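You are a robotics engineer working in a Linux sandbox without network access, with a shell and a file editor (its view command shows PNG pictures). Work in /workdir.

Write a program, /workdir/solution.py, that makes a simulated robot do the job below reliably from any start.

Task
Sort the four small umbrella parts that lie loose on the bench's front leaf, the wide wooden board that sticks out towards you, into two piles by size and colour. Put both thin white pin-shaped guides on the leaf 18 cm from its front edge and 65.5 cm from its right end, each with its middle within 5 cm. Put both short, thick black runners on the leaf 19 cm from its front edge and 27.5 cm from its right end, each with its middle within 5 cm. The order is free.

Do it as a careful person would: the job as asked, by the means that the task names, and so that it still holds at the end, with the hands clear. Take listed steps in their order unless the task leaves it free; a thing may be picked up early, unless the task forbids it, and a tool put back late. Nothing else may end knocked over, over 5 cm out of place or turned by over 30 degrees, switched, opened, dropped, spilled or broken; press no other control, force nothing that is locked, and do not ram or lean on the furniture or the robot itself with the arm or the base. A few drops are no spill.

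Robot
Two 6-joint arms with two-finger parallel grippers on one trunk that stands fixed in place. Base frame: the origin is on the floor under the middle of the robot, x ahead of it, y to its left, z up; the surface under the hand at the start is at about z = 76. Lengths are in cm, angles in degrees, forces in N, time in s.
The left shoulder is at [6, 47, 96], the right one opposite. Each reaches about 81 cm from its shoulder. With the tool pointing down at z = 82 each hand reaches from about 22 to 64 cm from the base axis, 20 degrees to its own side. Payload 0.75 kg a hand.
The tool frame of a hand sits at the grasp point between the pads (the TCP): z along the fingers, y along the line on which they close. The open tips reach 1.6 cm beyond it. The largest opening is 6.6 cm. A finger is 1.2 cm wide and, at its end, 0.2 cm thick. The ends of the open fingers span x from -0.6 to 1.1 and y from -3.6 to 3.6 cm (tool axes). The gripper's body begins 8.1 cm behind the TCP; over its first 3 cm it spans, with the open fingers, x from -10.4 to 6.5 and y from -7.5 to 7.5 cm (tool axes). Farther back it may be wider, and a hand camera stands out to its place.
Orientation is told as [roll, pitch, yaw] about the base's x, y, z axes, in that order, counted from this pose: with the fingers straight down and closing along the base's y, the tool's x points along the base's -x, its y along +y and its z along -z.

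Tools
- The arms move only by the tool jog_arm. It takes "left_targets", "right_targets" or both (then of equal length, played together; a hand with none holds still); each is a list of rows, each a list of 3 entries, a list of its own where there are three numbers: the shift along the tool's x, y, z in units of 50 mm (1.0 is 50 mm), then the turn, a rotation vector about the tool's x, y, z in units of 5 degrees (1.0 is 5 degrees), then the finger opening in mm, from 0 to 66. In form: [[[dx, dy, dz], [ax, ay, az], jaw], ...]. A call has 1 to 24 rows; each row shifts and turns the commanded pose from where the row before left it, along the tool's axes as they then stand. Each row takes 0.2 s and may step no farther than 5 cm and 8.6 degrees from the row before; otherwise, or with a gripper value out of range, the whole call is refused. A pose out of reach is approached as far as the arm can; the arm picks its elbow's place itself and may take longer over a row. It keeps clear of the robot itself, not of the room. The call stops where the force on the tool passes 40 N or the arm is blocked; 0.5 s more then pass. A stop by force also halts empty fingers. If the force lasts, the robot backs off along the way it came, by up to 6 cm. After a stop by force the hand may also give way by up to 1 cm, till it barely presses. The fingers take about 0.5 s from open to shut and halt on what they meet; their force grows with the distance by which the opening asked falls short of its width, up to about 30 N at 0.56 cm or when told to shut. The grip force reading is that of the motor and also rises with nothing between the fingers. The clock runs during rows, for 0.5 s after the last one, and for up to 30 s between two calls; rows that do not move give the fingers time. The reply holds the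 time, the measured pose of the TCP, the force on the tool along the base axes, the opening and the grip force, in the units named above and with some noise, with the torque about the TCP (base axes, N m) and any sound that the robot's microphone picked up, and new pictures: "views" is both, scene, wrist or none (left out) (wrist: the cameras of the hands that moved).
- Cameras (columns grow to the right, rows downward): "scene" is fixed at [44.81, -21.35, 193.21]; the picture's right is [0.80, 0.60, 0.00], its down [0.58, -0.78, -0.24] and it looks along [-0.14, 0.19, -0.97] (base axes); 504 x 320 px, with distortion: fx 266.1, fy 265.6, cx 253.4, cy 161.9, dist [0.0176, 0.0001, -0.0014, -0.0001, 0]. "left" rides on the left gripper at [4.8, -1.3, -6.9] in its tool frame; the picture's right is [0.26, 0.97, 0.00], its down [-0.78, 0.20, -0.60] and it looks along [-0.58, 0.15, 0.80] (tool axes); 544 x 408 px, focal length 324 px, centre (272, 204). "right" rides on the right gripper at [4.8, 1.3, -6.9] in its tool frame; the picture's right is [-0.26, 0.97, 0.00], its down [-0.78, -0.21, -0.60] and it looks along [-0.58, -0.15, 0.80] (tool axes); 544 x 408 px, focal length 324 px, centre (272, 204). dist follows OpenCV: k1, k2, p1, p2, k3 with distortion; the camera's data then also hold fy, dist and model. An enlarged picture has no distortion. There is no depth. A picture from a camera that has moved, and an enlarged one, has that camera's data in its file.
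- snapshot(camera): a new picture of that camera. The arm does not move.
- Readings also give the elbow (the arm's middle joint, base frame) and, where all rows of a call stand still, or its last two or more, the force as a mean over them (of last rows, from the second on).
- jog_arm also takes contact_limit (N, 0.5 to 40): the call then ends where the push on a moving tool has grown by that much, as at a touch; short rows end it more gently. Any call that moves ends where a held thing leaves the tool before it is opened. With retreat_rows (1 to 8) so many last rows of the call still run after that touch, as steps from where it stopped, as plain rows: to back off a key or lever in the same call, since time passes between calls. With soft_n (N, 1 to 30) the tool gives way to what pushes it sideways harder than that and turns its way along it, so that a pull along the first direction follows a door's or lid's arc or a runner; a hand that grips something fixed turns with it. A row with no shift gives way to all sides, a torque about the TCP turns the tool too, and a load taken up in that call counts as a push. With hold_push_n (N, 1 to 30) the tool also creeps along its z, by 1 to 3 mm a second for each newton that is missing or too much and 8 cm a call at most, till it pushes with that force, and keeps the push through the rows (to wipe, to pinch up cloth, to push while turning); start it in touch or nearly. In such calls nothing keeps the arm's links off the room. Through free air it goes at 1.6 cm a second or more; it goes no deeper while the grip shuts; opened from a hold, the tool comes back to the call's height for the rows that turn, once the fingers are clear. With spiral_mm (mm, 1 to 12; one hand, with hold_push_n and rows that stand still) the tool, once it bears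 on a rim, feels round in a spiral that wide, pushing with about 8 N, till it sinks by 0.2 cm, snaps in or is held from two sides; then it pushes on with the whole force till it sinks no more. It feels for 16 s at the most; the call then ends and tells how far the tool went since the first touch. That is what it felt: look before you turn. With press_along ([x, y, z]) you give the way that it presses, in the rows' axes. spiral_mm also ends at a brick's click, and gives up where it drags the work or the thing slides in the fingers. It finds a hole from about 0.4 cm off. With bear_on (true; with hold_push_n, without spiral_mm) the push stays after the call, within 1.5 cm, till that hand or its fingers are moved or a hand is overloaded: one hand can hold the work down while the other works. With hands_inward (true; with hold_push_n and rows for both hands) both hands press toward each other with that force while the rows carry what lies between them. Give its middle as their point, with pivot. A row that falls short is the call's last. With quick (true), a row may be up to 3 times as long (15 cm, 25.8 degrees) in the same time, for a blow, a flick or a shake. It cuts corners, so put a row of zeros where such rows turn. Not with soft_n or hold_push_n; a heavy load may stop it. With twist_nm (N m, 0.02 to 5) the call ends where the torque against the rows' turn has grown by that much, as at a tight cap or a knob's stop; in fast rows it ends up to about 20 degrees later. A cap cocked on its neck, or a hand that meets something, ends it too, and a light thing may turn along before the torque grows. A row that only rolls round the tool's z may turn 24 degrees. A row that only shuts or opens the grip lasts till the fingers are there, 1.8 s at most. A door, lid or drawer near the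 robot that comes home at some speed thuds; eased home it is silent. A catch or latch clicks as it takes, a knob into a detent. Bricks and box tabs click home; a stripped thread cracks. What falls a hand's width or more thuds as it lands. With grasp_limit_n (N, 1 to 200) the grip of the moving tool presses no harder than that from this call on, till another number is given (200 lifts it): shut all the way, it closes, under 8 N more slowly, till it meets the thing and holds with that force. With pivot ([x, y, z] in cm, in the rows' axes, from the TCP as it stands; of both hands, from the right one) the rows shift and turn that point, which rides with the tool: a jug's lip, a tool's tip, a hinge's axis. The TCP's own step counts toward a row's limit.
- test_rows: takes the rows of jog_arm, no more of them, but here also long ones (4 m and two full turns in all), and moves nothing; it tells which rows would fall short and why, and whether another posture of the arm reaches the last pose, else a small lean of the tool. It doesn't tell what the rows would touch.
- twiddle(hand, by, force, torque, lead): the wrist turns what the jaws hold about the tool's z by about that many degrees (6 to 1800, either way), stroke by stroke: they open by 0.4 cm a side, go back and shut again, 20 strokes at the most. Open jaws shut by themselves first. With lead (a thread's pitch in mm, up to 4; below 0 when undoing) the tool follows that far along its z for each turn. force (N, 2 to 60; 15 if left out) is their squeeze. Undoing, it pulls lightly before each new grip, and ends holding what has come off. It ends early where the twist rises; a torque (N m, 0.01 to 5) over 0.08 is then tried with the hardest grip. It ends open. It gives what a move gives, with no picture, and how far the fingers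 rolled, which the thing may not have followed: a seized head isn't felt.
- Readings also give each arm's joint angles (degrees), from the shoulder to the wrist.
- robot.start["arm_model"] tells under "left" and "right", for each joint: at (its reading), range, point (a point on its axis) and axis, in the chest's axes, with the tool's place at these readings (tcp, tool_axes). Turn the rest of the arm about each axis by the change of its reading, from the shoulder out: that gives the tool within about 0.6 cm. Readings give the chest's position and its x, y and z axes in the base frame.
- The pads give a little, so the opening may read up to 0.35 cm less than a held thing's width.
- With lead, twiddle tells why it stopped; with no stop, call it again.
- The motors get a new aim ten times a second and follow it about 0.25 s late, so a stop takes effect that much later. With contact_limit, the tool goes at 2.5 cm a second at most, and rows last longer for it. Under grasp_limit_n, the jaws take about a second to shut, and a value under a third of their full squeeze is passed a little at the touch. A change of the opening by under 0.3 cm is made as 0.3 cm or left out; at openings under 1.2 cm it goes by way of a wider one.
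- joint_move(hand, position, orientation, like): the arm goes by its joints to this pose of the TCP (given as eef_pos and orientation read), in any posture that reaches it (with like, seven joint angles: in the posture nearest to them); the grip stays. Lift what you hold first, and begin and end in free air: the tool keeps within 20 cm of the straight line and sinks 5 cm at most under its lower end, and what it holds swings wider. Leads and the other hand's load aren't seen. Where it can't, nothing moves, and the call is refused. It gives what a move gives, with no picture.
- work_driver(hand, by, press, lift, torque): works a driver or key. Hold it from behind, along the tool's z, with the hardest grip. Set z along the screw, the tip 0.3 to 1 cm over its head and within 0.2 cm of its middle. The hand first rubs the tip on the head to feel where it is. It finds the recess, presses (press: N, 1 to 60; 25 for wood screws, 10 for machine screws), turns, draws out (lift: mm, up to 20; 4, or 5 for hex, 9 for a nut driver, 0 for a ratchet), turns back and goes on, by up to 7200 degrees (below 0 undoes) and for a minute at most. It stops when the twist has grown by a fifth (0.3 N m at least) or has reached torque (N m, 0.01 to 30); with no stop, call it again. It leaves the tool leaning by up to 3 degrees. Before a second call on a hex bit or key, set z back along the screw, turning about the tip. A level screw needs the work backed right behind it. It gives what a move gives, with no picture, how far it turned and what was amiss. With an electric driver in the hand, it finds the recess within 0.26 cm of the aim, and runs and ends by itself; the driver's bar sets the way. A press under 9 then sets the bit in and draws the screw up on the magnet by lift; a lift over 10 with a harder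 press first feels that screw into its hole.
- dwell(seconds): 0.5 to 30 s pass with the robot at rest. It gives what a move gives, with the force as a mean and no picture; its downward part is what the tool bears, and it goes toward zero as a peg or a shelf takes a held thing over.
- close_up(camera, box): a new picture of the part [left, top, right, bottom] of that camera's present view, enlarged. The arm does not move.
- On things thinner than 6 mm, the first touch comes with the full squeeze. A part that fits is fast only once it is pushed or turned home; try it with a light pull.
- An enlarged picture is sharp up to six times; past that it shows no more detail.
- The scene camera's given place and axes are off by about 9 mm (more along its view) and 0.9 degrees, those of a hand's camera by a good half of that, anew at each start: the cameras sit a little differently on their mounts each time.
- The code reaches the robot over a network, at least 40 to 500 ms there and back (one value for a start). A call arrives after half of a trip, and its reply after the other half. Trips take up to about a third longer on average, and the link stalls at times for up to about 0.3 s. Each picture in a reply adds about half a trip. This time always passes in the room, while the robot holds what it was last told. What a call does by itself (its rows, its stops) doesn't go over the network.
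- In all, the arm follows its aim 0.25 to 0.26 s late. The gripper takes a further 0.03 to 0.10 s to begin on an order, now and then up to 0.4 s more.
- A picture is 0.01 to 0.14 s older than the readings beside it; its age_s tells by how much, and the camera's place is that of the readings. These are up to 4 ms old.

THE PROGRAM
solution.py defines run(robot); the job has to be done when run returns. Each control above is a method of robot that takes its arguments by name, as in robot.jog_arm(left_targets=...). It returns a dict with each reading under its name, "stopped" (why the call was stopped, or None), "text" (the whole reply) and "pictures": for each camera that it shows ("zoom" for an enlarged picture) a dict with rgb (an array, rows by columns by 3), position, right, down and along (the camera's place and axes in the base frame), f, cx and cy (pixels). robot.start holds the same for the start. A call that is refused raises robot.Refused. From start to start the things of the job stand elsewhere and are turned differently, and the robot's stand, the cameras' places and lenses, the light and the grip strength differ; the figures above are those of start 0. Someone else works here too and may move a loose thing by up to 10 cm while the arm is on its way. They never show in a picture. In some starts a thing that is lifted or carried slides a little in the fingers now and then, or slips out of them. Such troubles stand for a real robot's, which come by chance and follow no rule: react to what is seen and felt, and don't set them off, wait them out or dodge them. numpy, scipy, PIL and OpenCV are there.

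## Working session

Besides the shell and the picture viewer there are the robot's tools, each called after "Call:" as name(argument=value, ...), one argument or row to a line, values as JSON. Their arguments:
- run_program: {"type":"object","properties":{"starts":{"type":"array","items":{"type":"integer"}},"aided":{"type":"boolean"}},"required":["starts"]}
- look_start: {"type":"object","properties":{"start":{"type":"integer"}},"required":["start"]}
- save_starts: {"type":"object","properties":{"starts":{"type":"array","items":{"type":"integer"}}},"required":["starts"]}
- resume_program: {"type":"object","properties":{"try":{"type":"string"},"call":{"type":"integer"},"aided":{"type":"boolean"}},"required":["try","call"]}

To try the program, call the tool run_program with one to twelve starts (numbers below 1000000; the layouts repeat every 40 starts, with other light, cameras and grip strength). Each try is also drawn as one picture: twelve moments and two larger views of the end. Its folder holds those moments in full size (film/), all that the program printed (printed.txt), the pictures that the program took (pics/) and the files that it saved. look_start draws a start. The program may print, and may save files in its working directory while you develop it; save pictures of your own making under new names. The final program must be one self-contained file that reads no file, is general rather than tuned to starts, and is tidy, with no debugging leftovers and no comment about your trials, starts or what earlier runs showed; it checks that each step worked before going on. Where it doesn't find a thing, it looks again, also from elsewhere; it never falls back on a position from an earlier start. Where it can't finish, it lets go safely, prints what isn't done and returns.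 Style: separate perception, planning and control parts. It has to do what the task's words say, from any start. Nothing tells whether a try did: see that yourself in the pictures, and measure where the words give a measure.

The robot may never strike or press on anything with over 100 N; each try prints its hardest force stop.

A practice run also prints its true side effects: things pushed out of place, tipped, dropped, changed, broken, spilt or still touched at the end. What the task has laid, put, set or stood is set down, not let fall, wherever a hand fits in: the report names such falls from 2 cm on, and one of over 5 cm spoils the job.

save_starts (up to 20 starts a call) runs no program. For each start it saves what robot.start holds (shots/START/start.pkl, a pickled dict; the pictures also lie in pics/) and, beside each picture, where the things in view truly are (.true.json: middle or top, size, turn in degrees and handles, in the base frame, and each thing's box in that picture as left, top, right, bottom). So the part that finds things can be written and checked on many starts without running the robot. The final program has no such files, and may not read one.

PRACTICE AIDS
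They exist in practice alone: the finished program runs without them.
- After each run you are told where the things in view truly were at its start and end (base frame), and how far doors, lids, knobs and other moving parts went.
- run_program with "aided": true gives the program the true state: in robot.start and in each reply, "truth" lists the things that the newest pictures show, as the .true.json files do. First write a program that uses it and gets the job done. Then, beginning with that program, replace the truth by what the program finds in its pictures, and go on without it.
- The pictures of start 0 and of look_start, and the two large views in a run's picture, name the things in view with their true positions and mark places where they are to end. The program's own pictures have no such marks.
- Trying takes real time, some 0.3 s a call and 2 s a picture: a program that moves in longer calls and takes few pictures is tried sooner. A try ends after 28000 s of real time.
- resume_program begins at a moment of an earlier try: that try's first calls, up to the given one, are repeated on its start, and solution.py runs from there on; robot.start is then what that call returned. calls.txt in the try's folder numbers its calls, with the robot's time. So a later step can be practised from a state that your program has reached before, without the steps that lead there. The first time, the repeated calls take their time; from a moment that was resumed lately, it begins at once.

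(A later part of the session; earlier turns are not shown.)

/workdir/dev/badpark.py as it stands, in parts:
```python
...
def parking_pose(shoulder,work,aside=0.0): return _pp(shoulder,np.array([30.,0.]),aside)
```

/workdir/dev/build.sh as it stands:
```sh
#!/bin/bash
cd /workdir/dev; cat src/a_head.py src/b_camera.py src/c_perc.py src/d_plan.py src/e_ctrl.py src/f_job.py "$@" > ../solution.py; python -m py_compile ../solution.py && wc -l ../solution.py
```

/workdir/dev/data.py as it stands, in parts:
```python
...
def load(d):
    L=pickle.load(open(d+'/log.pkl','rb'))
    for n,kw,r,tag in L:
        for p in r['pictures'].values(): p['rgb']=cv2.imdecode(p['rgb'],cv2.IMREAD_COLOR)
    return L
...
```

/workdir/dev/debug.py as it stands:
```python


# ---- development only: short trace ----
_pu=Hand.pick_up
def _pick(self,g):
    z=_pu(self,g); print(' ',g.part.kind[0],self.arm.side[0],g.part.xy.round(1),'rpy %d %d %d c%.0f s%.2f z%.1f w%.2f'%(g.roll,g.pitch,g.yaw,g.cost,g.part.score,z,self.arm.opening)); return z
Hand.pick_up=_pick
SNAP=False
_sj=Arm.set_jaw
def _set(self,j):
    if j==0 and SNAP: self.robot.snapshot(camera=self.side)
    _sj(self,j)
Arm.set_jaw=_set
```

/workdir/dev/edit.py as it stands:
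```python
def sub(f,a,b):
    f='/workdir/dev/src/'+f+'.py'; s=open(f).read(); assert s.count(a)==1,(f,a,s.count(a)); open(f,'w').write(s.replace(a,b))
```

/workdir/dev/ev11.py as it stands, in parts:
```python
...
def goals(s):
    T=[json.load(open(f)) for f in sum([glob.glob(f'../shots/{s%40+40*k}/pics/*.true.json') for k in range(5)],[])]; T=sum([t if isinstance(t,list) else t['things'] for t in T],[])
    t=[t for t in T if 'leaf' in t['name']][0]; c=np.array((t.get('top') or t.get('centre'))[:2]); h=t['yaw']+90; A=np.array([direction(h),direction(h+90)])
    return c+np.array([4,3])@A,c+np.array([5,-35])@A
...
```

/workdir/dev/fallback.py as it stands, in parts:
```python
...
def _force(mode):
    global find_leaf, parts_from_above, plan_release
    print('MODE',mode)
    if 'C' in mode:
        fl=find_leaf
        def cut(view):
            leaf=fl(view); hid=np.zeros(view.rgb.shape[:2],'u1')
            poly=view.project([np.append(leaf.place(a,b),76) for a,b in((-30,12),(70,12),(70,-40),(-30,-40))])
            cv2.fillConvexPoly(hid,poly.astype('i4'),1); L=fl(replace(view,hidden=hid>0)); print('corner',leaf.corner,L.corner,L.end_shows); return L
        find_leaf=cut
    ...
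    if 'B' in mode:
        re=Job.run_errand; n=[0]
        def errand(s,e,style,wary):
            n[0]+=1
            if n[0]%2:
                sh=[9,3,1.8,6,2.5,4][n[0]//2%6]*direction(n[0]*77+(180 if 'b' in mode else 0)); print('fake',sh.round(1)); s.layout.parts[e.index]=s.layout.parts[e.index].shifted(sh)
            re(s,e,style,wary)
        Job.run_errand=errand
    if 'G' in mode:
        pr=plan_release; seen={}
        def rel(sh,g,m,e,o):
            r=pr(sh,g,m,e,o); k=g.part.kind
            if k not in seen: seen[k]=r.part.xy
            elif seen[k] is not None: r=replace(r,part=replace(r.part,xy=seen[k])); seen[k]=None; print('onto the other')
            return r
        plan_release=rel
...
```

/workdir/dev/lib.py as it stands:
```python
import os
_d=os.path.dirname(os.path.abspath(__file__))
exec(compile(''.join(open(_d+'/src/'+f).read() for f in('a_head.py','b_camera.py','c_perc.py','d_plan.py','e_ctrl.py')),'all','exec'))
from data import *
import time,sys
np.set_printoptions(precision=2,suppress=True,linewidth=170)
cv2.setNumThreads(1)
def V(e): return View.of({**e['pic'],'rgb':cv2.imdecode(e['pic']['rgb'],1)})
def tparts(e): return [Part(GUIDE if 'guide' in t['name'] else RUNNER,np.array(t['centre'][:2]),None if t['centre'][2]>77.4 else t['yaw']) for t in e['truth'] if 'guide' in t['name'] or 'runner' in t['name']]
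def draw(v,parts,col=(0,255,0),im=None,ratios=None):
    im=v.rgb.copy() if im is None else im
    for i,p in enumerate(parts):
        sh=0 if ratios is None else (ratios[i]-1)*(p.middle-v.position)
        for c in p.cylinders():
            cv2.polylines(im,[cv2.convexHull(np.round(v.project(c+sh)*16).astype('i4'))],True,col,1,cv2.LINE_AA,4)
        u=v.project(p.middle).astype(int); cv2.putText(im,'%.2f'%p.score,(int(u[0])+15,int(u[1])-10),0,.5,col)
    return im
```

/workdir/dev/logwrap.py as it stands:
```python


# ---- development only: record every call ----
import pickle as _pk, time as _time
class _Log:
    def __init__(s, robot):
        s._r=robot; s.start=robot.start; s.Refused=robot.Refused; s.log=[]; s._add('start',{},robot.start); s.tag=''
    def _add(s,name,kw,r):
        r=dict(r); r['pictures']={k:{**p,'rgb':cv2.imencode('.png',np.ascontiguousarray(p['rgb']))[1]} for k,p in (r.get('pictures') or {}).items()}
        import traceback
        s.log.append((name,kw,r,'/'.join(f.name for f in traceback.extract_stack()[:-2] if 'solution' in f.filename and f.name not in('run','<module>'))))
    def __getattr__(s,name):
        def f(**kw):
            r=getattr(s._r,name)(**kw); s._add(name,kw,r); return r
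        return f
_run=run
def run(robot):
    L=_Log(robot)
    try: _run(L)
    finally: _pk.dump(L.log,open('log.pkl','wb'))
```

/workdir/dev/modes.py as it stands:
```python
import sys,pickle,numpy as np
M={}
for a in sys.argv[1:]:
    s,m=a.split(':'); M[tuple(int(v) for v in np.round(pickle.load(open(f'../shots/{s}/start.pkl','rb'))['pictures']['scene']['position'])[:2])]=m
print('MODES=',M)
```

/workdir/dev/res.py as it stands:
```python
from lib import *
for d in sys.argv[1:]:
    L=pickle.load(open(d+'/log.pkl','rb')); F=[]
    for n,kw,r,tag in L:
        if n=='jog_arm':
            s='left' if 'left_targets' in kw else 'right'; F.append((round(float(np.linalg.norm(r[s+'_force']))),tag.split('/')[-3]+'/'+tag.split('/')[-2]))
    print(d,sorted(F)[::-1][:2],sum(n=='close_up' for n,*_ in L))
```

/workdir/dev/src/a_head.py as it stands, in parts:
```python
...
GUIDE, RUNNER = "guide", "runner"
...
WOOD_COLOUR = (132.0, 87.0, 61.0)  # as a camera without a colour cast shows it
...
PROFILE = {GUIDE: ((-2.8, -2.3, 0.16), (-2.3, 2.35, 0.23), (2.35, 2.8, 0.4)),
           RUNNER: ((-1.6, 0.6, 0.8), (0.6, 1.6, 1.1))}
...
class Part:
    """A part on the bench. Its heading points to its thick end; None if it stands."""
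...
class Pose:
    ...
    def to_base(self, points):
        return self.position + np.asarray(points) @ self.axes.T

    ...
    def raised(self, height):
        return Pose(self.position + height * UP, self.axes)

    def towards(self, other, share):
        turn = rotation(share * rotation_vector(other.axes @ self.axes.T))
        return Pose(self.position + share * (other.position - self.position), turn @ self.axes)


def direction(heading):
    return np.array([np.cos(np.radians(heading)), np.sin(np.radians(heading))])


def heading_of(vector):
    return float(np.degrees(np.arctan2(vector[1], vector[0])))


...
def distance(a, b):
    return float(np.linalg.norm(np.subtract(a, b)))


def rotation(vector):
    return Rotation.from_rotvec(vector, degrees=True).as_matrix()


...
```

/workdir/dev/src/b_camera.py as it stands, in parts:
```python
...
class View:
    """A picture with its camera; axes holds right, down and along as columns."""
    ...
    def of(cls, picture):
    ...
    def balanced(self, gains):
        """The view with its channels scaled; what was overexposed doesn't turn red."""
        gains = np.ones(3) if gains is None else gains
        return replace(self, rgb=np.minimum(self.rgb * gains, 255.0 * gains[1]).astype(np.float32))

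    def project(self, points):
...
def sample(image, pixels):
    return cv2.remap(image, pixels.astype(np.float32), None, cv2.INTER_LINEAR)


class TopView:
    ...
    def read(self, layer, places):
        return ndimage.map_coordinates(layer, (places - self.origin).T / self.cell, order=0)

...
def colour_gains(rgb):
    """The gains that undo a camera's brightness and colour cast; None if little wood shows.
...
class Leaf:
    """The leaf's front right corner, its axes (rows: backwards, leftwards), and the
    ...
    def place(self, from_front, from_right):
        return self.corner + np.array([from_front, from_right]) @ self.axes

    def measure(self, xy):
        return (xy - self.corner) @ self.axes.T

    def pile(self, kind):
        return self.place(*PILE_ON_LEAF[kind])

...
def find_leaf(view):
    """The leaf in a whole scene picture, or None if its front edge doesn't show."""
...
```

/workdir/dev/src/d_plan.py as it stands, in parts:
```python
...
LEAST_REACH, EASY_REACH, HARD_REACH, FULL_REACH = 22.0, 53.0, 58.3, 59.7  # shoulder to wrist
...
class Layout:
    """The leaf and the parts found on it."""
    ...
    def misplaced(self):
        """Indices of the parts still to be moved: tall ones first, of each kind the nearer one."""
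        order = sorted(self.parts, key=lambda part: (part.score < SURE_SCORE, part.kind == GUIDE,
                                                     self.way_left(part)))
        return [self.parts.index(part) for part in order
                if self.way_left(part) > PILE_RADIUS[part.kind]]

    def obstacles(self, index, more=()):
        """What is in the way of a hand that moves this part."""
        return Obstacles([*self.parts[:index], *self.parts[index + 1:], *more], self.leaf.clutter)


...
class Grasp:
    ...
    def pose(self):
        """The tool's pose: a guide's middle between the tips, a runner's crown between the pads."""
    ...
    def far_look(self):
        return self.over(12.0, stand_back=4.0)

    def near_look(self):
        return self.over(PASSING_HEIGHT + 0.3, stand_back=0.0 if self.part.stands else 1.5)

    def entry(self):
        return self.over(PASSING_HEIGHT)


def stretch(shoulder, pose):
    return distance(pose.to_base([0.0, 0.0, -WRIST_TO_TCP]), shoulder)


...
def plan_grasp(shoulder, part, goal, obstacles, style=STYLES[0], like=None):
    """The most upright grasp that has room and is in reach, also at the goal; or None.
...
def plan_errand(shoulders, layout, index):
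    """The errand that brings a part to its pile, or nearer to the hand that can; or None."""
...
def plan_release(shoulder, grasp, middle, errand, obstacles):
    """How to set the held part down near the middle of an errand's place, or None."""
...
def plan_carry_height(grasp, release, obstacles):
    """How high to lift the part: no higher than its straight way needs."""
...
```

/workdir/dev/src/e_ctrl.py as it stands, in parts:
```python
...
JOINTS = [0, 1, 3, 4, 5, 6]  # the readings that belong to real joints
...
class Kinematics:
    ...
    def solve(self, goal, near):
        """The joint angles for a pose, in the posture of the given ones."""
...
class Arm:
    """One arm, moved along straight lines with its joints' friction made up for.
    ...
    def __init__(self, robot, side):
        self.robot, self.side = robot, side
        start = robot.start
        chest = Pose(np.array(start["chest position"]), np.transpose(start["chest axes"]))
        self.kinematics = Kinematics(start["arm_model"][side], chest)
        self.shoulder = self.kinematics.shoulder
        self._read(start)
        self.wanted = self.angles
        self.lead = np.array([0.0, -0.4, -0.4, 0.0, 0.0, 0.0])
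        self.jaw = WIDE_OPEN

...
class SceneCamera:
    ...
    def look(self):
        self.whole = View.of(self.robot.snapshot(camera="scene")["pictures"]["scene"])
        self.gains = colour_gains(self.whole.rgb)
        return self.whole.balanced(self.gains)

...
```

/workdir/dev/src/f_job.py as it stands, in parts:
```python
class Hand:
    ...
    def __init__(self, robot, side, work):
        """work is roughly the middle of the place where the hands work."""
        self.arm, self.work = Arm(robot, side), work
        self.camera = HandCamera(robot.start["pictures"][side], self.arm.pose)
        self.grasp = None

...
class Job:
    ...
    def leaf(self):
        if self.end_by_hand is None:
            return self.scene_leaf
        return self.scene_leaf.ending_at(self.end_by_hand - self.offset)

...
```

Call:
run_program(
  starts=[230,270,750,990,910,1150],
)

```text
start 230: the program ran to its end; ended at 182 s after 79 calls; force stops 0; side effects: none; picture: runs/032_start230/film.png
truly, at the start (base frame, cm): white spring guide middle [53.5, 65.0, 76.4], turned 158.0 degrees; bench front leaf top [40.3, 65.8, 76.0], turned -45.0 degrees; black runner middle [59.5, 55.1, 77.6], turned 6.0 degrees; white spring guide middle [48.4, 60.3, 76.4], turned 128.0 degrees; black runner middle [50.8, 44.3, 77.6], turned -7.0 degrees
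truly, at the end (base frame, cm): white spring guide middle [41.8, 69.1, 76.4], turned -157.0 degrees; bench front leaf top [40.3, 65.8, 76.0], turned -45.0 degrees; black runner middle [69.2, 43.6, 77.6], turned -10.0 degrees; white spring guide middle [39.7, 72.3, 76.4], turned -157.0 degrees; black runner middle [66.4, 46.5, 77.6], turned -38.0 degrees
  r l [59.4 55.4] rpy 0 -24 8 c24 s0.97 z0.0 w1.94
  r l [50.9 44.7] rpy 0 -24 -2 c24 s0.97 z0.0 w1.94
  g l [48.4 60.3] rpy 0 0 -45 c4 s0.83 z0.0 w0.40
  g l [53.6 64.9] rpy 0 0 -15 c2 s0.84 z0.0 w0.36
Done: a guide is 1.4 cm from its place.
Done: a guide is 2.4 cm from its place.
Done: a runner is 1.3 cm from its place.
Done: a runner is 2.8 cm from its place.

start 270: the program ran to its end; ended at 184 s after 75 calls; force stops 0; side effects: none; picture: runs/032_start270/film.png
truly, at the start (base frame, cm): white spring guide middle [53.5, 65.0, 76.4], turned 158.0 degrees; bench front leaf top [40.3, 65.8, 76.0], turned -45.0 degrees; black runner middle [59.5, 55.1, 77.6], turned 6.0 degrees; white spring guide middle [48.4, 60.3, 76.4], turned 128.0 degrees; black runner middle [50.8, 44.3, 77.6], turned -7.0 degrees
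truly, at the end (base frame, cm): white spring guide middle [42.1, 68.6, 76.4], turned -158.0 degrees; bench front leaf top [40.3, 65.8, 76.0], turned -45.0 degrees; black runner middle [69.9, 43.2, 77.6], turned -9.0 degrees; white spring guide middle [40.3, 71.4, 76.4], turned -157.0 degrees; black runner middle [66.3, 45.9, 77.6], turned -22.0 degrees
  r l [59.5 55.6] rpy 0 -24 9 c27 s0.95 z0.0 w1.98
  r l [50.9 44.8] rpy 0 -24 -2 c27 s0.96 z0.2 w1.95
  g l [48.4 60.2] rpy 0 0 -46 c4 s0.84 z0.0 w0.38
  g l [53.6 65. ] rpy 0 0 -16 c2 s0.81 z-0.0 w0.38
Done: a guide is 1.5 cm from its place.
Done: a guide is 1.9 cm from its place.
Done: a runner is 1.3 cm from its place.
Done: a runner is 3.2 cm from its place.

start 750: the program ran to its end; ended at 190 s after 77 calls; force stops 0; side effects: none; picture: runs/032_start750/film.png
truly, at the start (base frame, cm): white spring guide middle [53.5, 65.0, 76.4], turned 158.0 degrees; bench front leaf top [40.3, 65.8, 76.0], turned -45.0 degrees; black runner middle [59.5, 55.1, 77.6], turned 6.0 degrees; white spring guide middle [48.4, 60.3, 76.4], turned 128.0 degrees; black runner middle [50.8, 44.3, 77.6], turned -7.0 degrees
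truly, at the end (base frame, cm): white spring guide middle [42.1, 68.6, 76.4], turned -158.0 degrees; bench front leaf top [40.3, 65.8, 76.0], turned -45.0 degrees; black runner middle [69.7, 43.6, 77.6], turned -10.0 degrees; white spring guide middle [39.9, 71.3, 76.4], turned -157.0 degrees; black runner middle [66.3, 44.7, 77.6], turned -8.0 degrees
  r l [59.3 55.6] rpy 0 -24 9 c27 s0.98 z-0.0 w1.98
  r l [50.8 44.7] rpy 0 -24 -2 c25 s0.99 z-0.0 w1.96
  g l [48.5 60.2] rpy 0 0 -45 c4 s0.89 z0.0 w0.36
  g l [53.7 64.9] rpy 0 0 -16 c2 s0.89 z-0.0 w0.36
Done: a guide is 1.5 cm from its place.
Done: a guide is 2.1 cm from its place.
Done: a runner is 1.2 cm from its place.
Done: a runner is 2.4 cm from its place.

start 990: the program ran to its end; ended at 179 s after 76 calls; force stops 0; side effects: none; picture: runs/032_start990/film.png
truly, at the start (base frame, cm): white spring guide middle [53.5, 65.0, 76.4], turned 158.0 degrees; bench front leaf top [40.3, 65.8, 76.0], turned -45.0 degrees; black runner middle [59.5, 55.1, 77.6], turned 6.0 degrees; white spring guide middle [48.4, 60.3, 76.4], turned 128.0 degrees; black runner middle [50.8, 44.3, 77.6], turned -7.0 degrees
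truly, at the end (base frame, cm): white spring guide middle [42.4, 68.4, 76.4], turned -158.0 degrees; bench front leaf top [40.3, 65.8, 76.0], turned -45.0 degrees; black runner middle [70.7, 43.5, 77.6], turned -10.0 degrees; white spring guide middle [40.6, 71.4, 76.4], turned -158.0 degrees; black runner middle [66.7, 45.5, 77.6], turned -6.0 degrees
  r l [59.4 55.7] rpy 0 -28 9 c29 s0.98 z0.1 w1.99
  r l [50.8 44.8] rpy 0 -24 -2 c28 s0.99 z0.2 w1.99
  g l [48.5 60.1] rpy 0 0 -46 c4 s0.90 z0.0 w0.39
  g l [53.6 64.9] rpy 0 0 -16 c2 s0.89 z0.0 w0.39
Done: a guide is 1.5 cm from its place.
Done: a guide is 2.2 cm from its place.
Done: a runner is 1.8 cm from its place.
Done: a runner is 2.7 cm from its place.

start 910: the program ran to its end; ended at 177 s after 76 calls; force stops 0; side effects: none; picture: runs/032_start910/film.png
truly, at the start (base frame, cm): white spring guide middle [53.5, 65.0, 76.4], turned 158.0 degrees; bench front leaf top [40.3, 65.8, 76.0], turned -45.0 degrees; black runner middle [59.5, 55.1, 77.6], turned 6.0 degrees; white spring guide middle [48.4, 60.3, 76.4], turned 128.0 degrees; black runner middle [50.8, 44.3, 77.6], turned -7.0 degrees
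truly, at the end (base frame, cm): white spring guide middle [42.4, 68.6, 76.4], turned -157.0 degrees; bench front leaf top [40.3, 65.8, 76.0], turned -45.0 degrees; black runner middle [69.6, 42.8, 77.6], turned -9.0 degrees; white spring guide middle [40.3, 71.3, 76.4], turned -157.0 degrees; black runner middle [66.6, 45.7, 77.6], turned -34.0 degrees
  r l [59.4 55.5] rpy 0 -24 9 c26 s0.98 z0.2 w1.95
  r l [50.9 44.7] rpy 0 -24 -2 c27 s0.98 z0.1 w1.95
  g l [48.4 60.2] rpy 0 0 -45 c4 s0.90 z0.0 w0.35
  g l [53.5 64.9] rpy 0 0 -15 c2 s0.90 z0.0 w0.35
Done: a guide is 1.5 cm from its place.
Done: a guide is 2.0 cm from its place.
Done: a runner is 1.6 cm from its place.
Done: a runner is 2.7 cm from its place.

start 1150: the program ran to its end; ended at 170 s after 76 calls; force stops 0; side effects: none; picture: runs/032_start1150/film.png
truly, at the start (base frame, cm): white spring guide middle [53.5, 65.0, 76.4], turned 158.0 degrees; bench front leaf top [40.3, 65.8, 76.0], turned -45.0 degrees; black runner middle [59.5, 55.1, 77.6], turned 6.0 degrees; white spring guide middle [48.4, 60.3, 76.4], turned 128.0 degrees; black runner middle [50.8, 44.3, 77.6], turned -7.0 degrees
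truly, at the end (base frame, cm): white spring guide middle [42.4, 69.7, 76.4], turned -173.0 degrees; bench front leaf top [40.3, 65.8, 76.0], turned -45.0 degrees; black runner middle [69.1, 43.6, 77.6], turned -9.0 degrees; black runner middle [65.7, 46.6, 77.6], turned -37.0 degrees
  r l [59.6 55.4] rpy 0 -24 8 c27 s0.97 z-0.0 w1.96
  r l [50.8 44.7] rpy 0 -24 -2 c24 s0.98 z0.2 w1.92
  g l [48.4 60.2] rpy 0 0 -45 c4 s0.90 z0.0 w0.36
  g l [53.6 65. ] rpy 0 0 -16 c2 s0.90 z-0.0 w0.36
Done: a guide is 1.3 cm from its place.
Done: a guide is 2.4 cm from its place.
Done: a runner is 1.4 cm from its place.
Done: a runner is 3.4 cm from its place.
```

View /workdir/runs/032_start1150/film.png

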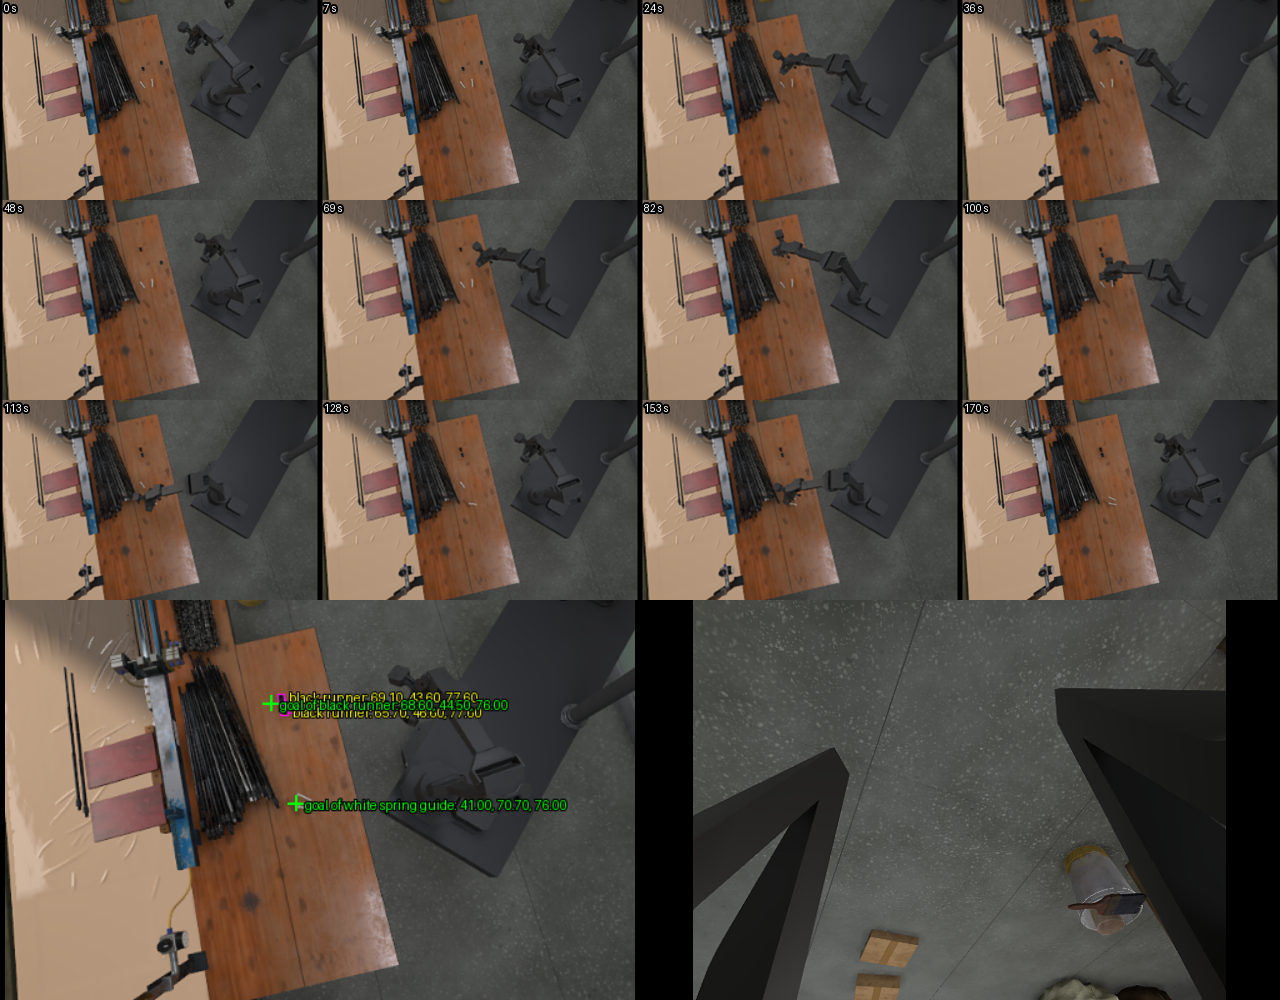

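```bash
cd /workdir/dev; python res.py ../runs/032_start*; cat > st1.py <<'E'
from lib import *
# leaf finder with the same pictures, but the base frame turned about the working shoulder
for d in sorted(glob.glob('../runs/032_start*'))[:4]:
    L=load(d); p=[l for l in L if l[0]=='snapshot'][0][2]['pictures']['scene']; v=View.of(p); v=v.balanced(colour_gains(v.rgb)); ref=find_leaf(v); out=[]
    for turn,sh in((45,47),(22,47),(-45,47),(-45,-47),(-68,-47),(-90,-47),(-135,-47)):
        Rm=rotation([0,0,turn]); T=lambda q:Rm@(q-[6,47,0])+[6,sh,0]
        l=find_leaf(replace(v,position=T(v.position),axes=Rm@v.axes))
        out.append((45+turn,l.end_shows,*[round(distance(l.pile(k),T(np.append(ref.pile(k),0))[:2]),2) for k in PROFILE]))
    print(d[-9:],out)
st=pickle.load(open('../shots/30/start.pkl','rb')); print(st['arm_model']['left']['range'],st['arm_model']['right']['range'])
E
python st1.py
```

```text
../runs/032_start1150 [(27, 'run_errand/move'), (25, 'set_down/lower')] 10
../runs/032_start230 [(24, 'run_errand/move'), (23, 'set_down/lower')] 11
../runs/032_start270 [(27, 'run_errand/move'), (24, 'withdraw/move')] 11
../runs/032_start750 [(25, 'move_exactly/move'), (24, 'withdraw/move')] 11
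../runs/032_start910 [(26, 'move_exactly/move'), (25, 'run_errand/move')] 11
../runs/032_start990 [(24, 'withdraw/move'), (24, 'set_down/lower')] 11
start1150 [(90, True, 0.03, 0.03), (67, True, 0.01, 0.01), (0, True, 0.03, 0.04), (0, True, 0.03, 0.04), (-23, True, 0.01, 0.01), (-45, True, 0.0, 0.0), (-90, True, 0.03, 0.03)]
_start230 [(90, True, 0.01, 0.04), (67, True, 0.02, 0.02), (0, True, 0.01, 0.04), (0, True, 0.01, 0.04), (-23, True, 0.03, 0.03), (-45, True, 0.0, 0.0), (-90, True, 0.01, 0.04)]
_start270 [(90, True, 0.05, 0.04), (67, True, 0.01, 0.01), (0, True, 0.05, 0.04), (0, True, 0.05, 0.04), (-23, True, 0.01, 0.01), (-45, True, 0.0, 0.0), (-90, True, 0.05, 0.04)]
_start750 [(90, True, 0.02, 0.03), (67, True, 0.02, 0.02), (0, True, 0.03, 0.03), (0, True, 0.03, 0.03), (-23, True, 0.02, 0.02), (-45, True, 0.01, 0.01), (-90, True, 0.02, 0.03)]
[[-175.0, 175.0], [-104.0, 70.0], [0.0, 0.0], [2.0, 178.0], [-175.0, 175.0], [-105.0, 126.0], [-175.0, 175.0]] [[-175.0, 175.0], [-104.0, 70.0], [0.0, 0.0], [2.0, 178.0], [-175.0, 175.0], [-105.0, 126.0], [-175.0, 175.0]]
```

```bash
cd /workdir/dev; cat > cg2.py <<'E'
from ev11 import *
def g2(rgb,lo,step,top=None):
    pixels=cv2.blur(rgb.astype(np.float32),(3,3)).reshape(-1,3)
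    warmth=np.log((pixels[:,0]+5)/(pixels[:,2]+5)); a,b=np.percentile(warmth,[lo,92])
    wood=warmth>(a+step if top is None else a+top*(b-a))
    return WOOD_COLOUR/np.maximum(np.median(pixels[wood],axis=0),1),wood.mean() if top is None else b-a
def f(s):
    st=pickle.load(open(f'../shots/{s}/start.pkl','rb')); out=[]
    G,Rr=goals(s); h=heading_of(G-Rr)-91.5; A=np.array([direction(h),direction(h+90)])
    pts=np.array([np.append(G+np.array([a,b])@A,76) for a in np.arange(-14,9) for b in np.arange(-50,20)])
    for c in('scene','left','right'):
        v=View.of(st['pictures'][c]); px=sample(v.rgb.astype('f4'),v.project(pts)[None])[0]; px=px[px[:,0]>1.45*px[:,2]+3]
        g=WOOD_COLOUR/np.median(px,axis=0) if len(px)>50 else np.ones(3)*np.nan; row=[s]
        for a in((17,.45),(17,.35),(17,0,.7)):
            gg,share=g2(v.rgb,*a); r=gg/g; row+=[share,r[1],r[0]/r[1],r[2]/r[1]]
        out.append(row)
    return out
R=np.array(Pool(2).map(f,ids)); n=R[:,0,0]%40!=30
for i,c in enumerate(('scene','left','right')):
    print(c); print(np.nanpercentile(R[n if i==2 else slice(None),i,1:],[0,5,50,95,100],axis=0))
print(R[~n,2,1].max(),np.sort(R[~n,2,9])[-4:]); print(R[np.argsort(-R[:,0,3])[:4],0])
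E
python cg2.py 2>&1 | grep -v Warn
```

```text
scene
[[0.17 0.97 0.94 0.88 0.19 0.82 0.92 0.82 0.73 0.97 0.92 0.88]
 [0.19 1.   0.95 0.97 0.21 0.99 0.96 0.96 0.75 1.01 0.94 0.98]
 [0.27 1.05 0.98 1.01 0.3  1.04 0.98 1.01 0.82 1.05 0.97 1.02]
 [0.37 1.13 1.   1.06 0.41 1.11 1.01 1.05 0.95 1.14 1.   1.07]
 [0.44 1.36 1.08 1.08 0.48 1.36 1.09 1.08 1.07 1.37 1.06 1.09]]
left
[[0.29 0.95 0.96 0.96 0.3  0.95 0.96 0.96 0.74 0.95 0.94 0.98]
 [0.39 0.99 0.97 0.99 0.42 0.99 0.97 0.99 0.78 0.99 0.97 1.  ]
 [0.53 1.02 0.99 1.01 0.57 1.02 0.99 1.01 0.86 1.02 0.99 1.01]
 [0.59 1.09 1.   1.05 0.64 1.09 1.   1.04 0.94 1.1  1.   1.05]
 [0.63 1.12 1.02 1.08 0.67 1.14 1.03 1.07 0.97 1.13 1.01 1.08]]
right
[[0.35 0.98 0.97 0.97 0.37 0.98 0.97 0.97 0.76 0.98 0.96 0.99]
 [0.44 1.   0.98 1.   0.46 1.   0.98 1.   0.8  1.   0.98 1.  ]
 [0.48 1.02 0.99 1.01 0.51 1.02 0.99 1.01 0.84 1.02 0.99 1.01]
 [0.55 1.04 1.   1.02 0.57 1.04 1.   1.02 0.93 1.04 1.   1.02]
 [0.57 1.09 1.01 1.02 0.6  1.09 1.01 1.03 0.97 1.06 1.01 1.04]]
0.05307904411764706 [0.16 0.18 0.2  0.22]
[[322.     0.26   1.18   1.08   0.93   0.29   1.17   1.09   0.93   0.81   1.21   1.06   0.94]
 [176.     0.28   1.11   1.07   0.98   0.31   1.1    1.08   0.97   0.85   1.14   1.04   0.98]
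 [215.     0.25   1.1    1.04   0.97   0.29   1.08   1.05   0.97   0.76   1.12   1.03   0.97]
 [283.     0.44   1.03   1.03   1.01   0.46   1.03   1.03   1.01   1.07   1.08   0.95   1.04]]
```

```bash
cd /workdir/dev; python - <<'E'
from edit import sub
sub('b_camera','''    wood = warmth > np.percentile(warmth, 17) + 0.45
    if wood.mean() < 0.08:
        return None
    return WOOD_COLOUR / np.maximum(np.median(pixels[wood], axis=0), 1.0)
''','''    grey, warm = np.percentile(warmth, [17, 92])
    if warm - grey < 0.45:
        return None
    wood = pixels[warmth > grey + 0.65 * (warm - grey)]
    return WOOD_COLOUR / np.maximum(np.median(wood, axis=0), 1.0)
''')
E
cat > st2.py <<'E'
from lib import *
from multiprocessing import Pool
from collections import Counter
class Rb: start=pickle.load(open('../shots/30/start.pkl','rb'))
LIM=np.array(Rb.start['arm_model']['left']['range'])[JOINTS]
L=load('../runs/032_start990'); p=[l for l in L if l[0]=='snapshot'][0][2]['pictures']['scene']; v=View.of(p); ref=find_leaf(v.balanced(colour_gains(v.rgb))); CL=ref.measure(ref.clutter)
def trial(a):
    h,sh,front,right,seed=a; rng=np.random.default_rng(seed); A=np.array([direction(h),direction(h+90)])
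    corner=np.array([6,sh])+np.array([front,-right])@A; leaf=Leaf(corner,A,corner+CL@A)
    parts=[]
    while len(parts)<4:
        k=GUIDE if len(parts)<2 else RUNNER; xy=leaf.place(rng.uniform(2,24),rng.uniform(48,56) if k==GUIDE else rng.uniform(33,47))
        if all(distance(xy,q.xy)>5 for q in parts): parts.append(Part(k,xy,rng.uniform(0,360) if k==GUIDE else None))
    lay=Layout(leaf,parts); arms={s:Arm(Rb,s) for s in('left','right')}; S={s:arms[s].shoulder for s in arms}; work=leaf.place(rng.uniform(0,14),rng.uniform(48,66)); worst=0;near=99;margin=99
    try:
        for n in range(8):
            m=lay.misplaced()
            if not m: return 'ok',worst,near,margin
            E=[e for e in(plan_errand(S,lay,i) for i in m) if e]
            if not E: return 'noerrand',0,99,99
            e=E[0]; arm=arms[e.side]; ob=lay.obstacles(e.index); g=plan_grasp(arm.shoulder,lay.parts[e.index],leaf.place(*e.place),ob); r=plan_release(arm.shoulder,g,leaf.place(*e.place),e,ob)
            if r is None: return 'norelease',0,99,99
            ht=plan_carry_height(g,r,ob); park=parking_pose(arm.shoulder,work); worst=max(worst,g.cost)
            for pose in(park,g.far_look(),g.near_look(),g.entry(),g.pose(),g.pose().raised(ht),r.pose().raised(ht),r.pose(),r.entry(),r.entry().raised(6),park):
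                if stretch(arm.shoulder,pose)>FULL_REACH: return 'reach',0,99,99
                b=arm.kinematics.pose(arm.wanted)
                for t in np.linspace(0,1,8)[1:]:
                    q=b.towards(pose,t); arm.wanted=arm.kinematics.solve(q,arm.wanted); near=min(near,distance(q.to_base([0,0,-20])[:2],arm.shoulder[:2])); margin=min(margin,(arm.wanted-LIM[:,0]).min(),(LIM[:,1]-arm.wanted).min())
            lay.parts[e.index]=r.part
    except Setback as s: return str(s),0,99,99
    return 'rounds',0,99,99
if __name__=='__main__':
  P=Pool(2)
  for st in((45,47,23.5,73.5),(-45,-47,23.5,19.5),(45,47,23.5,46),(-45,-47,23.5,46),(0,47,25,46),(0,-47,25,46),(0,47,20,75),(0,-47,20,18),(90,47,25,46),(-90,-47,25,46),(90,47,25,70),(0,47,20,96.5)):
    R=P.map(trial,[(*st,i) for i in range(16)]); print(st,dict(Counter(r[0] for r in R)),'cost %.0f wrist-axis %.1f limit %.0f'%(max(r[1] for r in R),min(r[2] for r in R),min(r[3] for r in R)),flush=True)
E
time python st2.py
```

```text
(45, 47, 23.5, 73.5) {'ok': 16} cost 26 wrist-axis 18.8 limit 14
(-45, -47, 23.5, 19.5) {'ok': 16} cost 28 wrist-axis 13.9 limit 16
(45, 47, 23.5, 46) {'ok': 16} cost 18 wrist-axis 17.5 limit 26
(-45, -47, 23.5, 46) {'ok': 16} cost 5 wrist-axis 11.8 limit 28
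(0, 47, 25, 46) {'ok': 16} cost 5 wrist-axis 17.4 limit 28
(0, -47, 25, 46) {'ok': 16} cost 5 wrist-axis 16.5 limit 28
(0, 47, 20, 75) {'ok': 16} cost 51 wrist-axis 19.3 limit 13
(0, -47, 20, 18) {'ok': 16} cost 56 wrist-axis 18.2 limit 10
(90, 47, 25, 46) {'ok': 16} cost 15 wrist-axis 18.9 limit 28
(-90, -47, 25, 46) {'ok': 16} cost 6 wrist-axis 12.5 limit 28
(90, 47, 25, 70) {'ok': 16} cost 19 wrist-axis 18.8 limit 15
(0, 47, 20, 96.5) {'ok': 16} cost 54 wrist-axis 21.0 limit 10
real	3m59.774s
user	7m30.392s
sys	0m0.171s
```

```bash
cd /workdir/dev; python - <<'E'
s=open('fallback.py').read()
if "'P' in mode" not in s:
    s=s.replace("global find_leaf, parts_from_above, plan_release","global find_leaf, parts_from_above, plan_release, parking_pose").replace("    if 'G' in mode:","    if 'P' in mode:\n        pp=parking_pose\n        parking_pose=lambda s,w,a=0.:pp(s,w,a+(30 if s[1]>0 else 0))\n    if 'G' in mode:")
    open('fallback.py','w').write(s)
E
python modes.py 990:P 161:C 286:C > /tmp/m.py; cat /tmp/m.py; ./build.sh debug.py /tmp/m.py fallback.py logwrap.py
```

```text
MODES= {(48, 81): 'P', (48, 8): 'C', (38, 6): 'C'}
1591 ../solution.py
```

Call:
run_program(
  starts=[990,161,286],
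)

```text
start 990: the program ran to its end; ended at 189 s after 81 calls; force stops 0; side effects: none; picture: runs/033_start990/film.png
truly, at the start (base frame, cm): white spring guide middle [53.5, 65.0, 76.4], turned 158.0 degrees; bench front leaf top [40.3, 65.8, 76.0], turned -45.0 degrees; black runner middle [59.5, 55.1, 77.6], turned 6.0 degrees; white spring guide middle [48.4, 60.3, 76.4], turned 128.0 degrees; black runner middle [50.8, 44.3, 77.6], turned -7.0 degrees
truly, at the end (base frame, cm): white spring guide middle [42.0, 67.9, 76.4], turned -158.0 degrees; bench front leaf top [40.3, 65.8, 76.0], turned -45.0 degrees; black runner middle [70.8, 43.1, 77.6], turned -11.0 degrees; white spring guide middle [40.6, 71.3, 76.4], turned -157.0 degrees; black runner middle [67.2, 44.8, 77.6], turned -7.0 degrees
MODE P
  r l [59.4 55.7] rpy 0 -28 9 c29 s0.98 z-0.1 w1.99
  r l [50.9 44.8] rpy 0 -24 -2 c28 s0.99 z-0.0 w1.99
  g l [48.5 60.1] rpy 0 0 -46 c4 s0.89 z0.0 w0.39
  g l [53.5 65. ] rpy 0 0 -16 c2 s0.90 z0.0 w0.39
Done: a guide is 2.6 cm from its place.
Done: a guide is 1.5 cm from its place.
Done: a runner is 2.1 cm from its place.
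Done: a runner is 2.1 cm from its place.

start 161: the program ran to its end; ended at 207 s after 86 calls; force stops 0; side effects: none; picture: runs/033_start161/film.png
truly, at the start (base frame, cm): white spring guide middle [41.7, 9.9, 76.4], turned 107.0 degrees; bench front leaf top [35.0, 18.0, 76.0], turned -90.0 degrees; black runner middle [31.7, -6.4, 77.6], turned 1.0 degrees; white spring guide middle [30.5, 9.8, 76.4], turned 64.0 degrees; black runner middle [25.9, -6.5, 77.6], turned 57.0 degrees; umbrella shaft middle [53.9, -6.5, 76.7], turned -80.0 degrees; umbrella shaft middle [56.1, -10.0, 77.8], turned -78.0 degrees; umbrella shaft middle [56.4, -10.0, 76.7], turned -81.0 degrees; umbrella shaft middle [59.7, -10.0, 78.7], turned -81.0 degrees; umbrella shaft middle [57.9, -11.2, 77.9], turned -80.0 degrees; umbrella shaft middle [59.3, -10.8, 77.5], turned -80.0 degrees; umbrella shaft middle [61.7, -10.2, 79.1], turned -80.0 degrees; umbrella shaft middle [66.0, -4.8, 77.7], turned -82.0 degrees; umbrella shaft middle [65.1, -7.9, 78.9], turned -81.0 degrees; umbrella shaft middle [60.4, -11.4, 76.7], turned -80.0 degrees; umbrella shaft middle [65.0, -7.5, 77.7], turned -81.0 degrees
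truly, at the end (base frame, cm): white spring guide middle [40.5, 21.7, 76.4], turned 152.0 degrees; bench front leaf top [35.0, 18.0, 76.0], turned -90.0 degrees; black runner middle [41.8, -19.0, 77.6], turned 2.0 degrees; white spring guide middle [38.7, 18.7, 76.4], turned 155.0 degrees; black runner middle [38.5, -16.7, 77.6], turned -3.0 degrees; spring coil middle [58.5, -51.7, 77.0], slid to -0.0 (shut 0.0, open -5.5); spring coil middle [58.9, -50.2, 77.5], slid to -0.0 (shut 0.0, open -5.5); spring coil middle [58.9, -61.8, 77.5], slid to -0.0 (shut 0.0, open -5.5); spring coil middle [58.4, -63.2, 77.0], slid to -0.0 (shut 0.0, open -5.5); spring coil middle [62.0, -61.5, 78.8], slid to 0.0 (shut 0.0, open -5.5); spring coil middle [62.0, -49.9, 78.9], slid to 0.0 (shut 0.0, open -5.5); spring coil middle [63.2, -50.2, 78.9], slid to 0.0 (shut 0.0, open -5.5); spring coil middle [58.5, -73.5, 77.5], slid to -0.0 (shut 0.0, open -5.5); spring coil middle [63.6, -61.7, 79.1], slid to 0.0 (shut 0.0, open -5.5); spring coil middle [58.0, -74.9, 77.0], slid to -0.0 (shut 0.0, open -5.5); spring coil middle [65.1, -51.7, 78.8], slid to 0.0 (shut 0.0, open -5.5)
truly, parts that move: spring coil slides from 0 (shut) to -55 (open) mm: -0 at the start, -0 to -0 on the way, 0 at the end
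MODE C
corner [ 16.85309173 -44.053731  ] [ 17.17027477 -31.91439441] False
corner [ 16.83308595 -44.06768516] [ 17.14619159 -31.90929354] False
end by hand [ 34.00608147 -44.64298706]
  r r [31.6 -6. ] rpy 0 0 37 c0 s1.00 z-0.4 w1.98
  r r [25.8 -6.1] rpy 0 0 34 c0 s1.00 z-0.4 w1.98
  g l [41.9 10.2] rpy 0 0 -76 c3 s0.85 z0.1 w0.39
  g l [30.7 10.2] rpy 0 0 -119 c5 s0.86 z0.1 w0.39
Done: a guide is 2.0 cm from its place.
Done: a guide is 1.6 cm from its place.
Done: a runner is 2.2 cm from its place.
Done: a runner is 1.9 cm from its place.

start 286: the program ran to its end; ended at 204 s after 83 calls; force stops 0; side effects: none; picture: runs/033_start286/film.png
truly, at the start (base frame, cm): white spring guide middle [37.1, 6.7, 76.4], turned 97.0 degrees; bench front leaf top [40.0, 13.0, 76.0], turned -90.0 degrees; black runner middle [49.4, -13.5, 77.6], turned -153.0 degrees; white spring guide middle [31.8, 4.7, 76.4], turned 138.0 degrees; black runner middle [36.3, -9.6, 77.6], turned 140.0 degrees; umbrella shaft middle [61.1, -15.0, 77.8], turned -78.0 degrees; umbrella shaft middle [58.9, -11.5, 76.7], turned -80.0 degrees; umbrella shaft middle [62.9, -16.2, 77.9], turned -80.0 degrees; umbrella shaft middle [61.4, -15.0, 76.7], turned -81.0 degrees; umbrella shaft middle [64.7, -15.0, 78.7], turned -81.0 degrees; umbrella shaft middle [63.8, -18.7, 76.7], turned -80.0 degrees; umbrella shaft middle [64.3, -15.8, 77.5], turned -80.0 degrees; umbrella shaft middle [66.4, -20.1, 77.9], turned -81.0 degrees; umbrella shaft middle [66.7, -15.2, 79.1], turned -80.0 degrees; umbrella shaft middle [65.4, -16.4, 76.7], turned -80.0 degrees; umbrella shaft middle [67.2, -16.7, 77.8], turned -81.0 degrees
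truly, at the end (base frame, cm): white spring guide middle [44.9, 17.0, 76.4], turned 112.0 degrees; bench front leaf top [40.0, 13.0, 76.0], turned -90.0 degrees; black runner middle [44.2, -24.4, 77.6], turned -154.0 degrees; white spring guide middle [42.2, 14.5, 76.4], turned 138.0 degrees; black runner middle [46.2, -20.4, 77.6], turned 153.0 degrees; spring coil middle [63.5, -56.7, 77.0], slid to -0.0 (shut 0.0, open -5.5); spring coil middle [63.9, -55.2, 77.5], slid to -0.0 (shut 0.0, open -5.5); spring coil middle [63.9, -66.8, 77.5], slid to -0.0 (shut 0.0, open -5.5); spring coil middle [63.4, -68.2, 77.0], slid to -0.0 (shut 0.0, open -5.5); spring coil middle [67.0, -54.9, 78.9], slid to 0.0 (shut 0.0, open -5.5)
truly, parts that move: spring coil slides from 0 (shut) to -55 (open) mm: -0 at the start, -0 to -0 on the way, 0 at the end
MODE C
corner [ 27.49071901 -49.88374299] [ 27.17299563 -37.66598939] False
corner [ 27.44931315 -49.88780781] [ 27.13787069 -37.64159426] False
end by hand [ 47.68228423 -49.77464743]
  r r [ 49.3 -13.2] rpy 0 -4 27 c5 s0.99 z-0.0 w1.98
  r r [36.2 -9.5] rpy 0 0 31 c0 s0.99 z-0.2 w1.98
  g l [36.6  6.3] rpy 0 0 -74 c3 s0.86 z0.3 w0.39
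  g l [31.8  4.5] rpy 0 0 -33 c0 s0.81 z0.3 w0.39
Done: a guide is 2.2 cm from its place.
Done: a guide is 1.7 cm from its place.
Done: a runner is 2.4 cm from its place.
Done: a runner is 2.2 cm from its place.
```

```bash
cd /workdir/dev; ./build.sh; awk 'length>100{print FILENAME": "FNR}' ../solution.py; python - <<'E'
import ast,re,collections
s=open('/workdir/solution.py').read(); t=ast.parse(s)
names=[n.name for n in ast.walk(t) if isinstance(n,(ast.FunctionDef,ast.ClassDef))]
for n in t.body:
    if isinstance(n,ast.Assign): names+=[x.id for a in n.targets for x in ast.walk(a) if isinstance(x,ast.Name)]
    if isinstance(n,(ast.Import,ast.ImportFrom)): names+=[a.asname or a.name for a in n.names]
print('unused:',[n for n in set(names) if len(re.findall(r'\b'+n+r'\b',s))<2])
import builtins
defined=set(names)|set(dir(builtins))|{x.id for x in ast.walk(t) if isinstance(x,ast.Name) and isinstance(x.ctx,ast.Store)}|{x.arg for x in ast.walk(t) if isinstance(x,ast.arg)}
print('undefined:',{x.id for x in ast.walk(t) if isinstance(x,ast.Name)}-defined)
print(re.findall(r'.*(?:truth|open\(|pickle|imwrite|trial).*',s))
E
diff -u <(cat src_v2/[a-f]_*.py) ../solution.py | grep '^[+]' | cut -c2- | head -150
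```

```text
1516 ../solution.py
unused: []
undefined: {'setback', 'refusal'}
[]
++ ../solution.py	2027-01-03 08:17:51.152364751 +0000
DECK_CORNER = (18.5, 65.0, 83.5)  # of the robot's own deck, which carries the arms
    @property
    def middle(self):
        """The place on the bench that shows in the middle of the picture."""
        ray = self.axes @ np.append((self.size / 2 - self.centre) / self.focal, 1.0)
        return self.behind(self.position + ray)

    def behind(self, points):
        """The places on the bench that these points hide."""
        rays = points - self.position
        return self.position[:2] + rays[..., :2] * (BENCH_Z - self.position[2]) / rays[..., 2:]

        gains = np.ones(3) if gains is None else gains
    def read(self, layer, places):
        return ndimage.map_coordinates(layer, (places - self.origin).T / self.cell, order=0)

def colour_gains(rgb):
    """The gains that undo a camera's brightness and colour cast; None if little wood shows.

    Under any cast, the wood is what looks much warmer than the grey robot and floor.
    """
    pixels = cv2.blur(rgb.astype(np.float32), (3, 3)).reshape(-1, 3)
    warmth = np.log((pixels[:, 0] + 5.0) / (pixels[:, 2] + 5.0))
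    grey, warm = np.percentile(warmth, [17, 92])
    if warm - grey < 0.45:
        return None
    wood = pixels[warmth > grey + 0.65 * (warm - grey)]
    return WOOD_COLOUR / np.maximum(np.median(wood, axis=0), 1.0)
    def cleared(self, places, radius):
        """The leaf without the clutter that seems to lie on it round these places."""
        near = cKDTree(places).query(self.clutter)[0] < radius
        return replace(self, clutter=self.clutter[~(near & self.spans(self.clutter))])

    def _rim(self, heading):
        """Where the wood begins along a heading, with something darker before it."""
        top, way = self.top, direction(heading)
        places = top.places[self.mask]
        places = places[np.argsort(places @ way)]
        lanes = np.round((places - top.origin) @ direction(heading + 90) / top.cell)
        rim = places[np.unique(lanes, return_index=True)[1]]
        before, after = (top.read(top.rgb[..., 0], rim + step) for step in (-way, way))
        inside = ndimage.binary_erosion(top.shown, top.disc(2.0))
        return rim[(before < after) & top.read(inside, rim)] - way * top.cell / 2

    def _straight_edge(self, heading):
        """The longest straight stretch of rim that lies about across this heading, ahead."""
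        rim = self._rim(heading)
        ranges = [rim @ direction(heading + turn) for turn in np.arange(-20, 20, 0.25)]
        return rim[max((densest(ahead, 0.8) & (ahead > 0) for ahead in ranges), key=np.sum)]
        """A point on the front edge and the leaf's axes, or None if too little of it shows.

        It is the longest straight edge that faces the robot, however that stands.
        """
        edge = max(map(self._straight_edge, range(-90, 91, 30)), key=len)
        middle = edge.mean(axis=0)
        across = np.linalg.svd(edge - middle, full_matrices=False)[2][1]
        heading = heading_of(across * (across @ middle))
        return middle, np.array([direction(heading), direction(heading + 90)])
        rim = self._rim(heading_of(leaf.axes[1]))
    top = TopView(view, view.middle, reach=90.0, cell=0.25)
        leaf = replace(leaf.ending_at(shown[np.argmin(shown @ leaf.axes[1])]), end_shows=False)
def parts_from_above(view, leaf):
    finders = [PartFinder(view, kind, view.middle, reach=23.0, cell=0.1) for kind in PROFILE]
        self.shades, self.offset, self.gains = [], np.zeros(3), None
        self._calibrate(view.rgb)
    def _calibrate(self, rgb):
        """Learn from the first few pictures that have the wood behind the fingers."""
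        gains = colour_gains(rgb)
        if gains is None or len(self.shades) >= 6:
            return
        if self.gains is None:
            self.gains = gains
        red = cv2.GaussianBlur(rgb[..., 0].astype(np.float32), (0, 0), 1)
        self.shades.append(np.log(red + 40))
        self.offset = self._mount_offset()

        self._calibrate(rgb)
                       axes=pose.axes @ self.mount.axes).balanced(self.gains)
                np.max(np.abs(points) - DECK_CORNER, axis=1)]
def nearer_side(shoulders, place):
    return min(shoulders, key=lambda side: distance(shoulders[side][:2], place))


    pile_side = nearer_side(shoulders, leaf.pile(part.kind))
        options.append((0.0 if side == pile_side else RELAY_COST, to_pile))
        if side != pile_side and distance(part.xy, leaf.place(*between_arms)) > 7.0:
def parking_pose(shoulder, work, aside=0.0):
    """A pose out of the scene camera's way: outwards if the work lies between the arms,
    and inwards if it lies before this one."""
    outwards = np.sign(shoulder[1])
    to_work = outwards * heading_of(work - shoulder[:2])
    heading = outwards * (23.0 + aside if to_work < -20.0 else to_work - 70.0 - aside)
    return Pose(np.append(shoulder[:2] + 23.0 * direction(heading), BENCH_Z + 22.0), TOOL_DOWN)
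    def skeleton(self, angles):
        """Points along the arm, from the shoulder to the TCP."""
        pose, _, points = self._chain(angles)
        joints = np.vstack([points[1:], pose.position])
        return np.linspace(joints[:-1], joints[1:], 6).reshape(-1, 3)

        self.gains = colour_gains(self.whole.rgb)
        self.gains = colour_gains(self.whole.rgb)
        """An enlarged view of a place."""
        picture = self.robot.close_up(camera="scene", box=box)["pictures"]["zoom"]
        return View.of(picture).balanced(self.gains)
    def __init__(self, robot, side, work):
        """work is roughly the middle of the place where the hands work."""
        self.arm, self.work = Arm(robot, side), work
        arm, parked = self.arm, parking_pose(self.arm.shoulder, self.work, aside)
SIDES = ("left", "right")
        self.hands = {side: Hand(robot, side, self.scene.whole.middle) for side in SIDES}
        self.shoulders = {side: hand.arm.shoulder for side, hand in self.hands.items()}
        """Follow the leaf with a hand's camera from where the scene picture ends."""
        hand = self.hands[nearer_side(self.shoulders, leaf.corner)]
        """Look over the leaf from above till all parts have been seen.

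        From there the parked arms look like clutter, but a hand may go where they seem to be.
        """
        arms = [hand.arm.kinematics.skeleton(hand.arm.angles) for hand in self.hands.values()]
        hidden = self.scene.whole.behind(np.vstack(arms))
        layout, views = Layout(self.leaf.cleared(hidden, radius=22.0), []), []
                views.append(self.scene.close_up(place))
                layout = layout.including(parts_from_above(views[-1], self.leaf), same_within=0.8)
            side = nearer_side(self.shoulders, place)
            self.hands[SIDES[1 - SIDES.index(side)]].withdraw()
            seen = parts_from_hand(view, place, 11.0, layout.leaf.shifted(self.offset))
```

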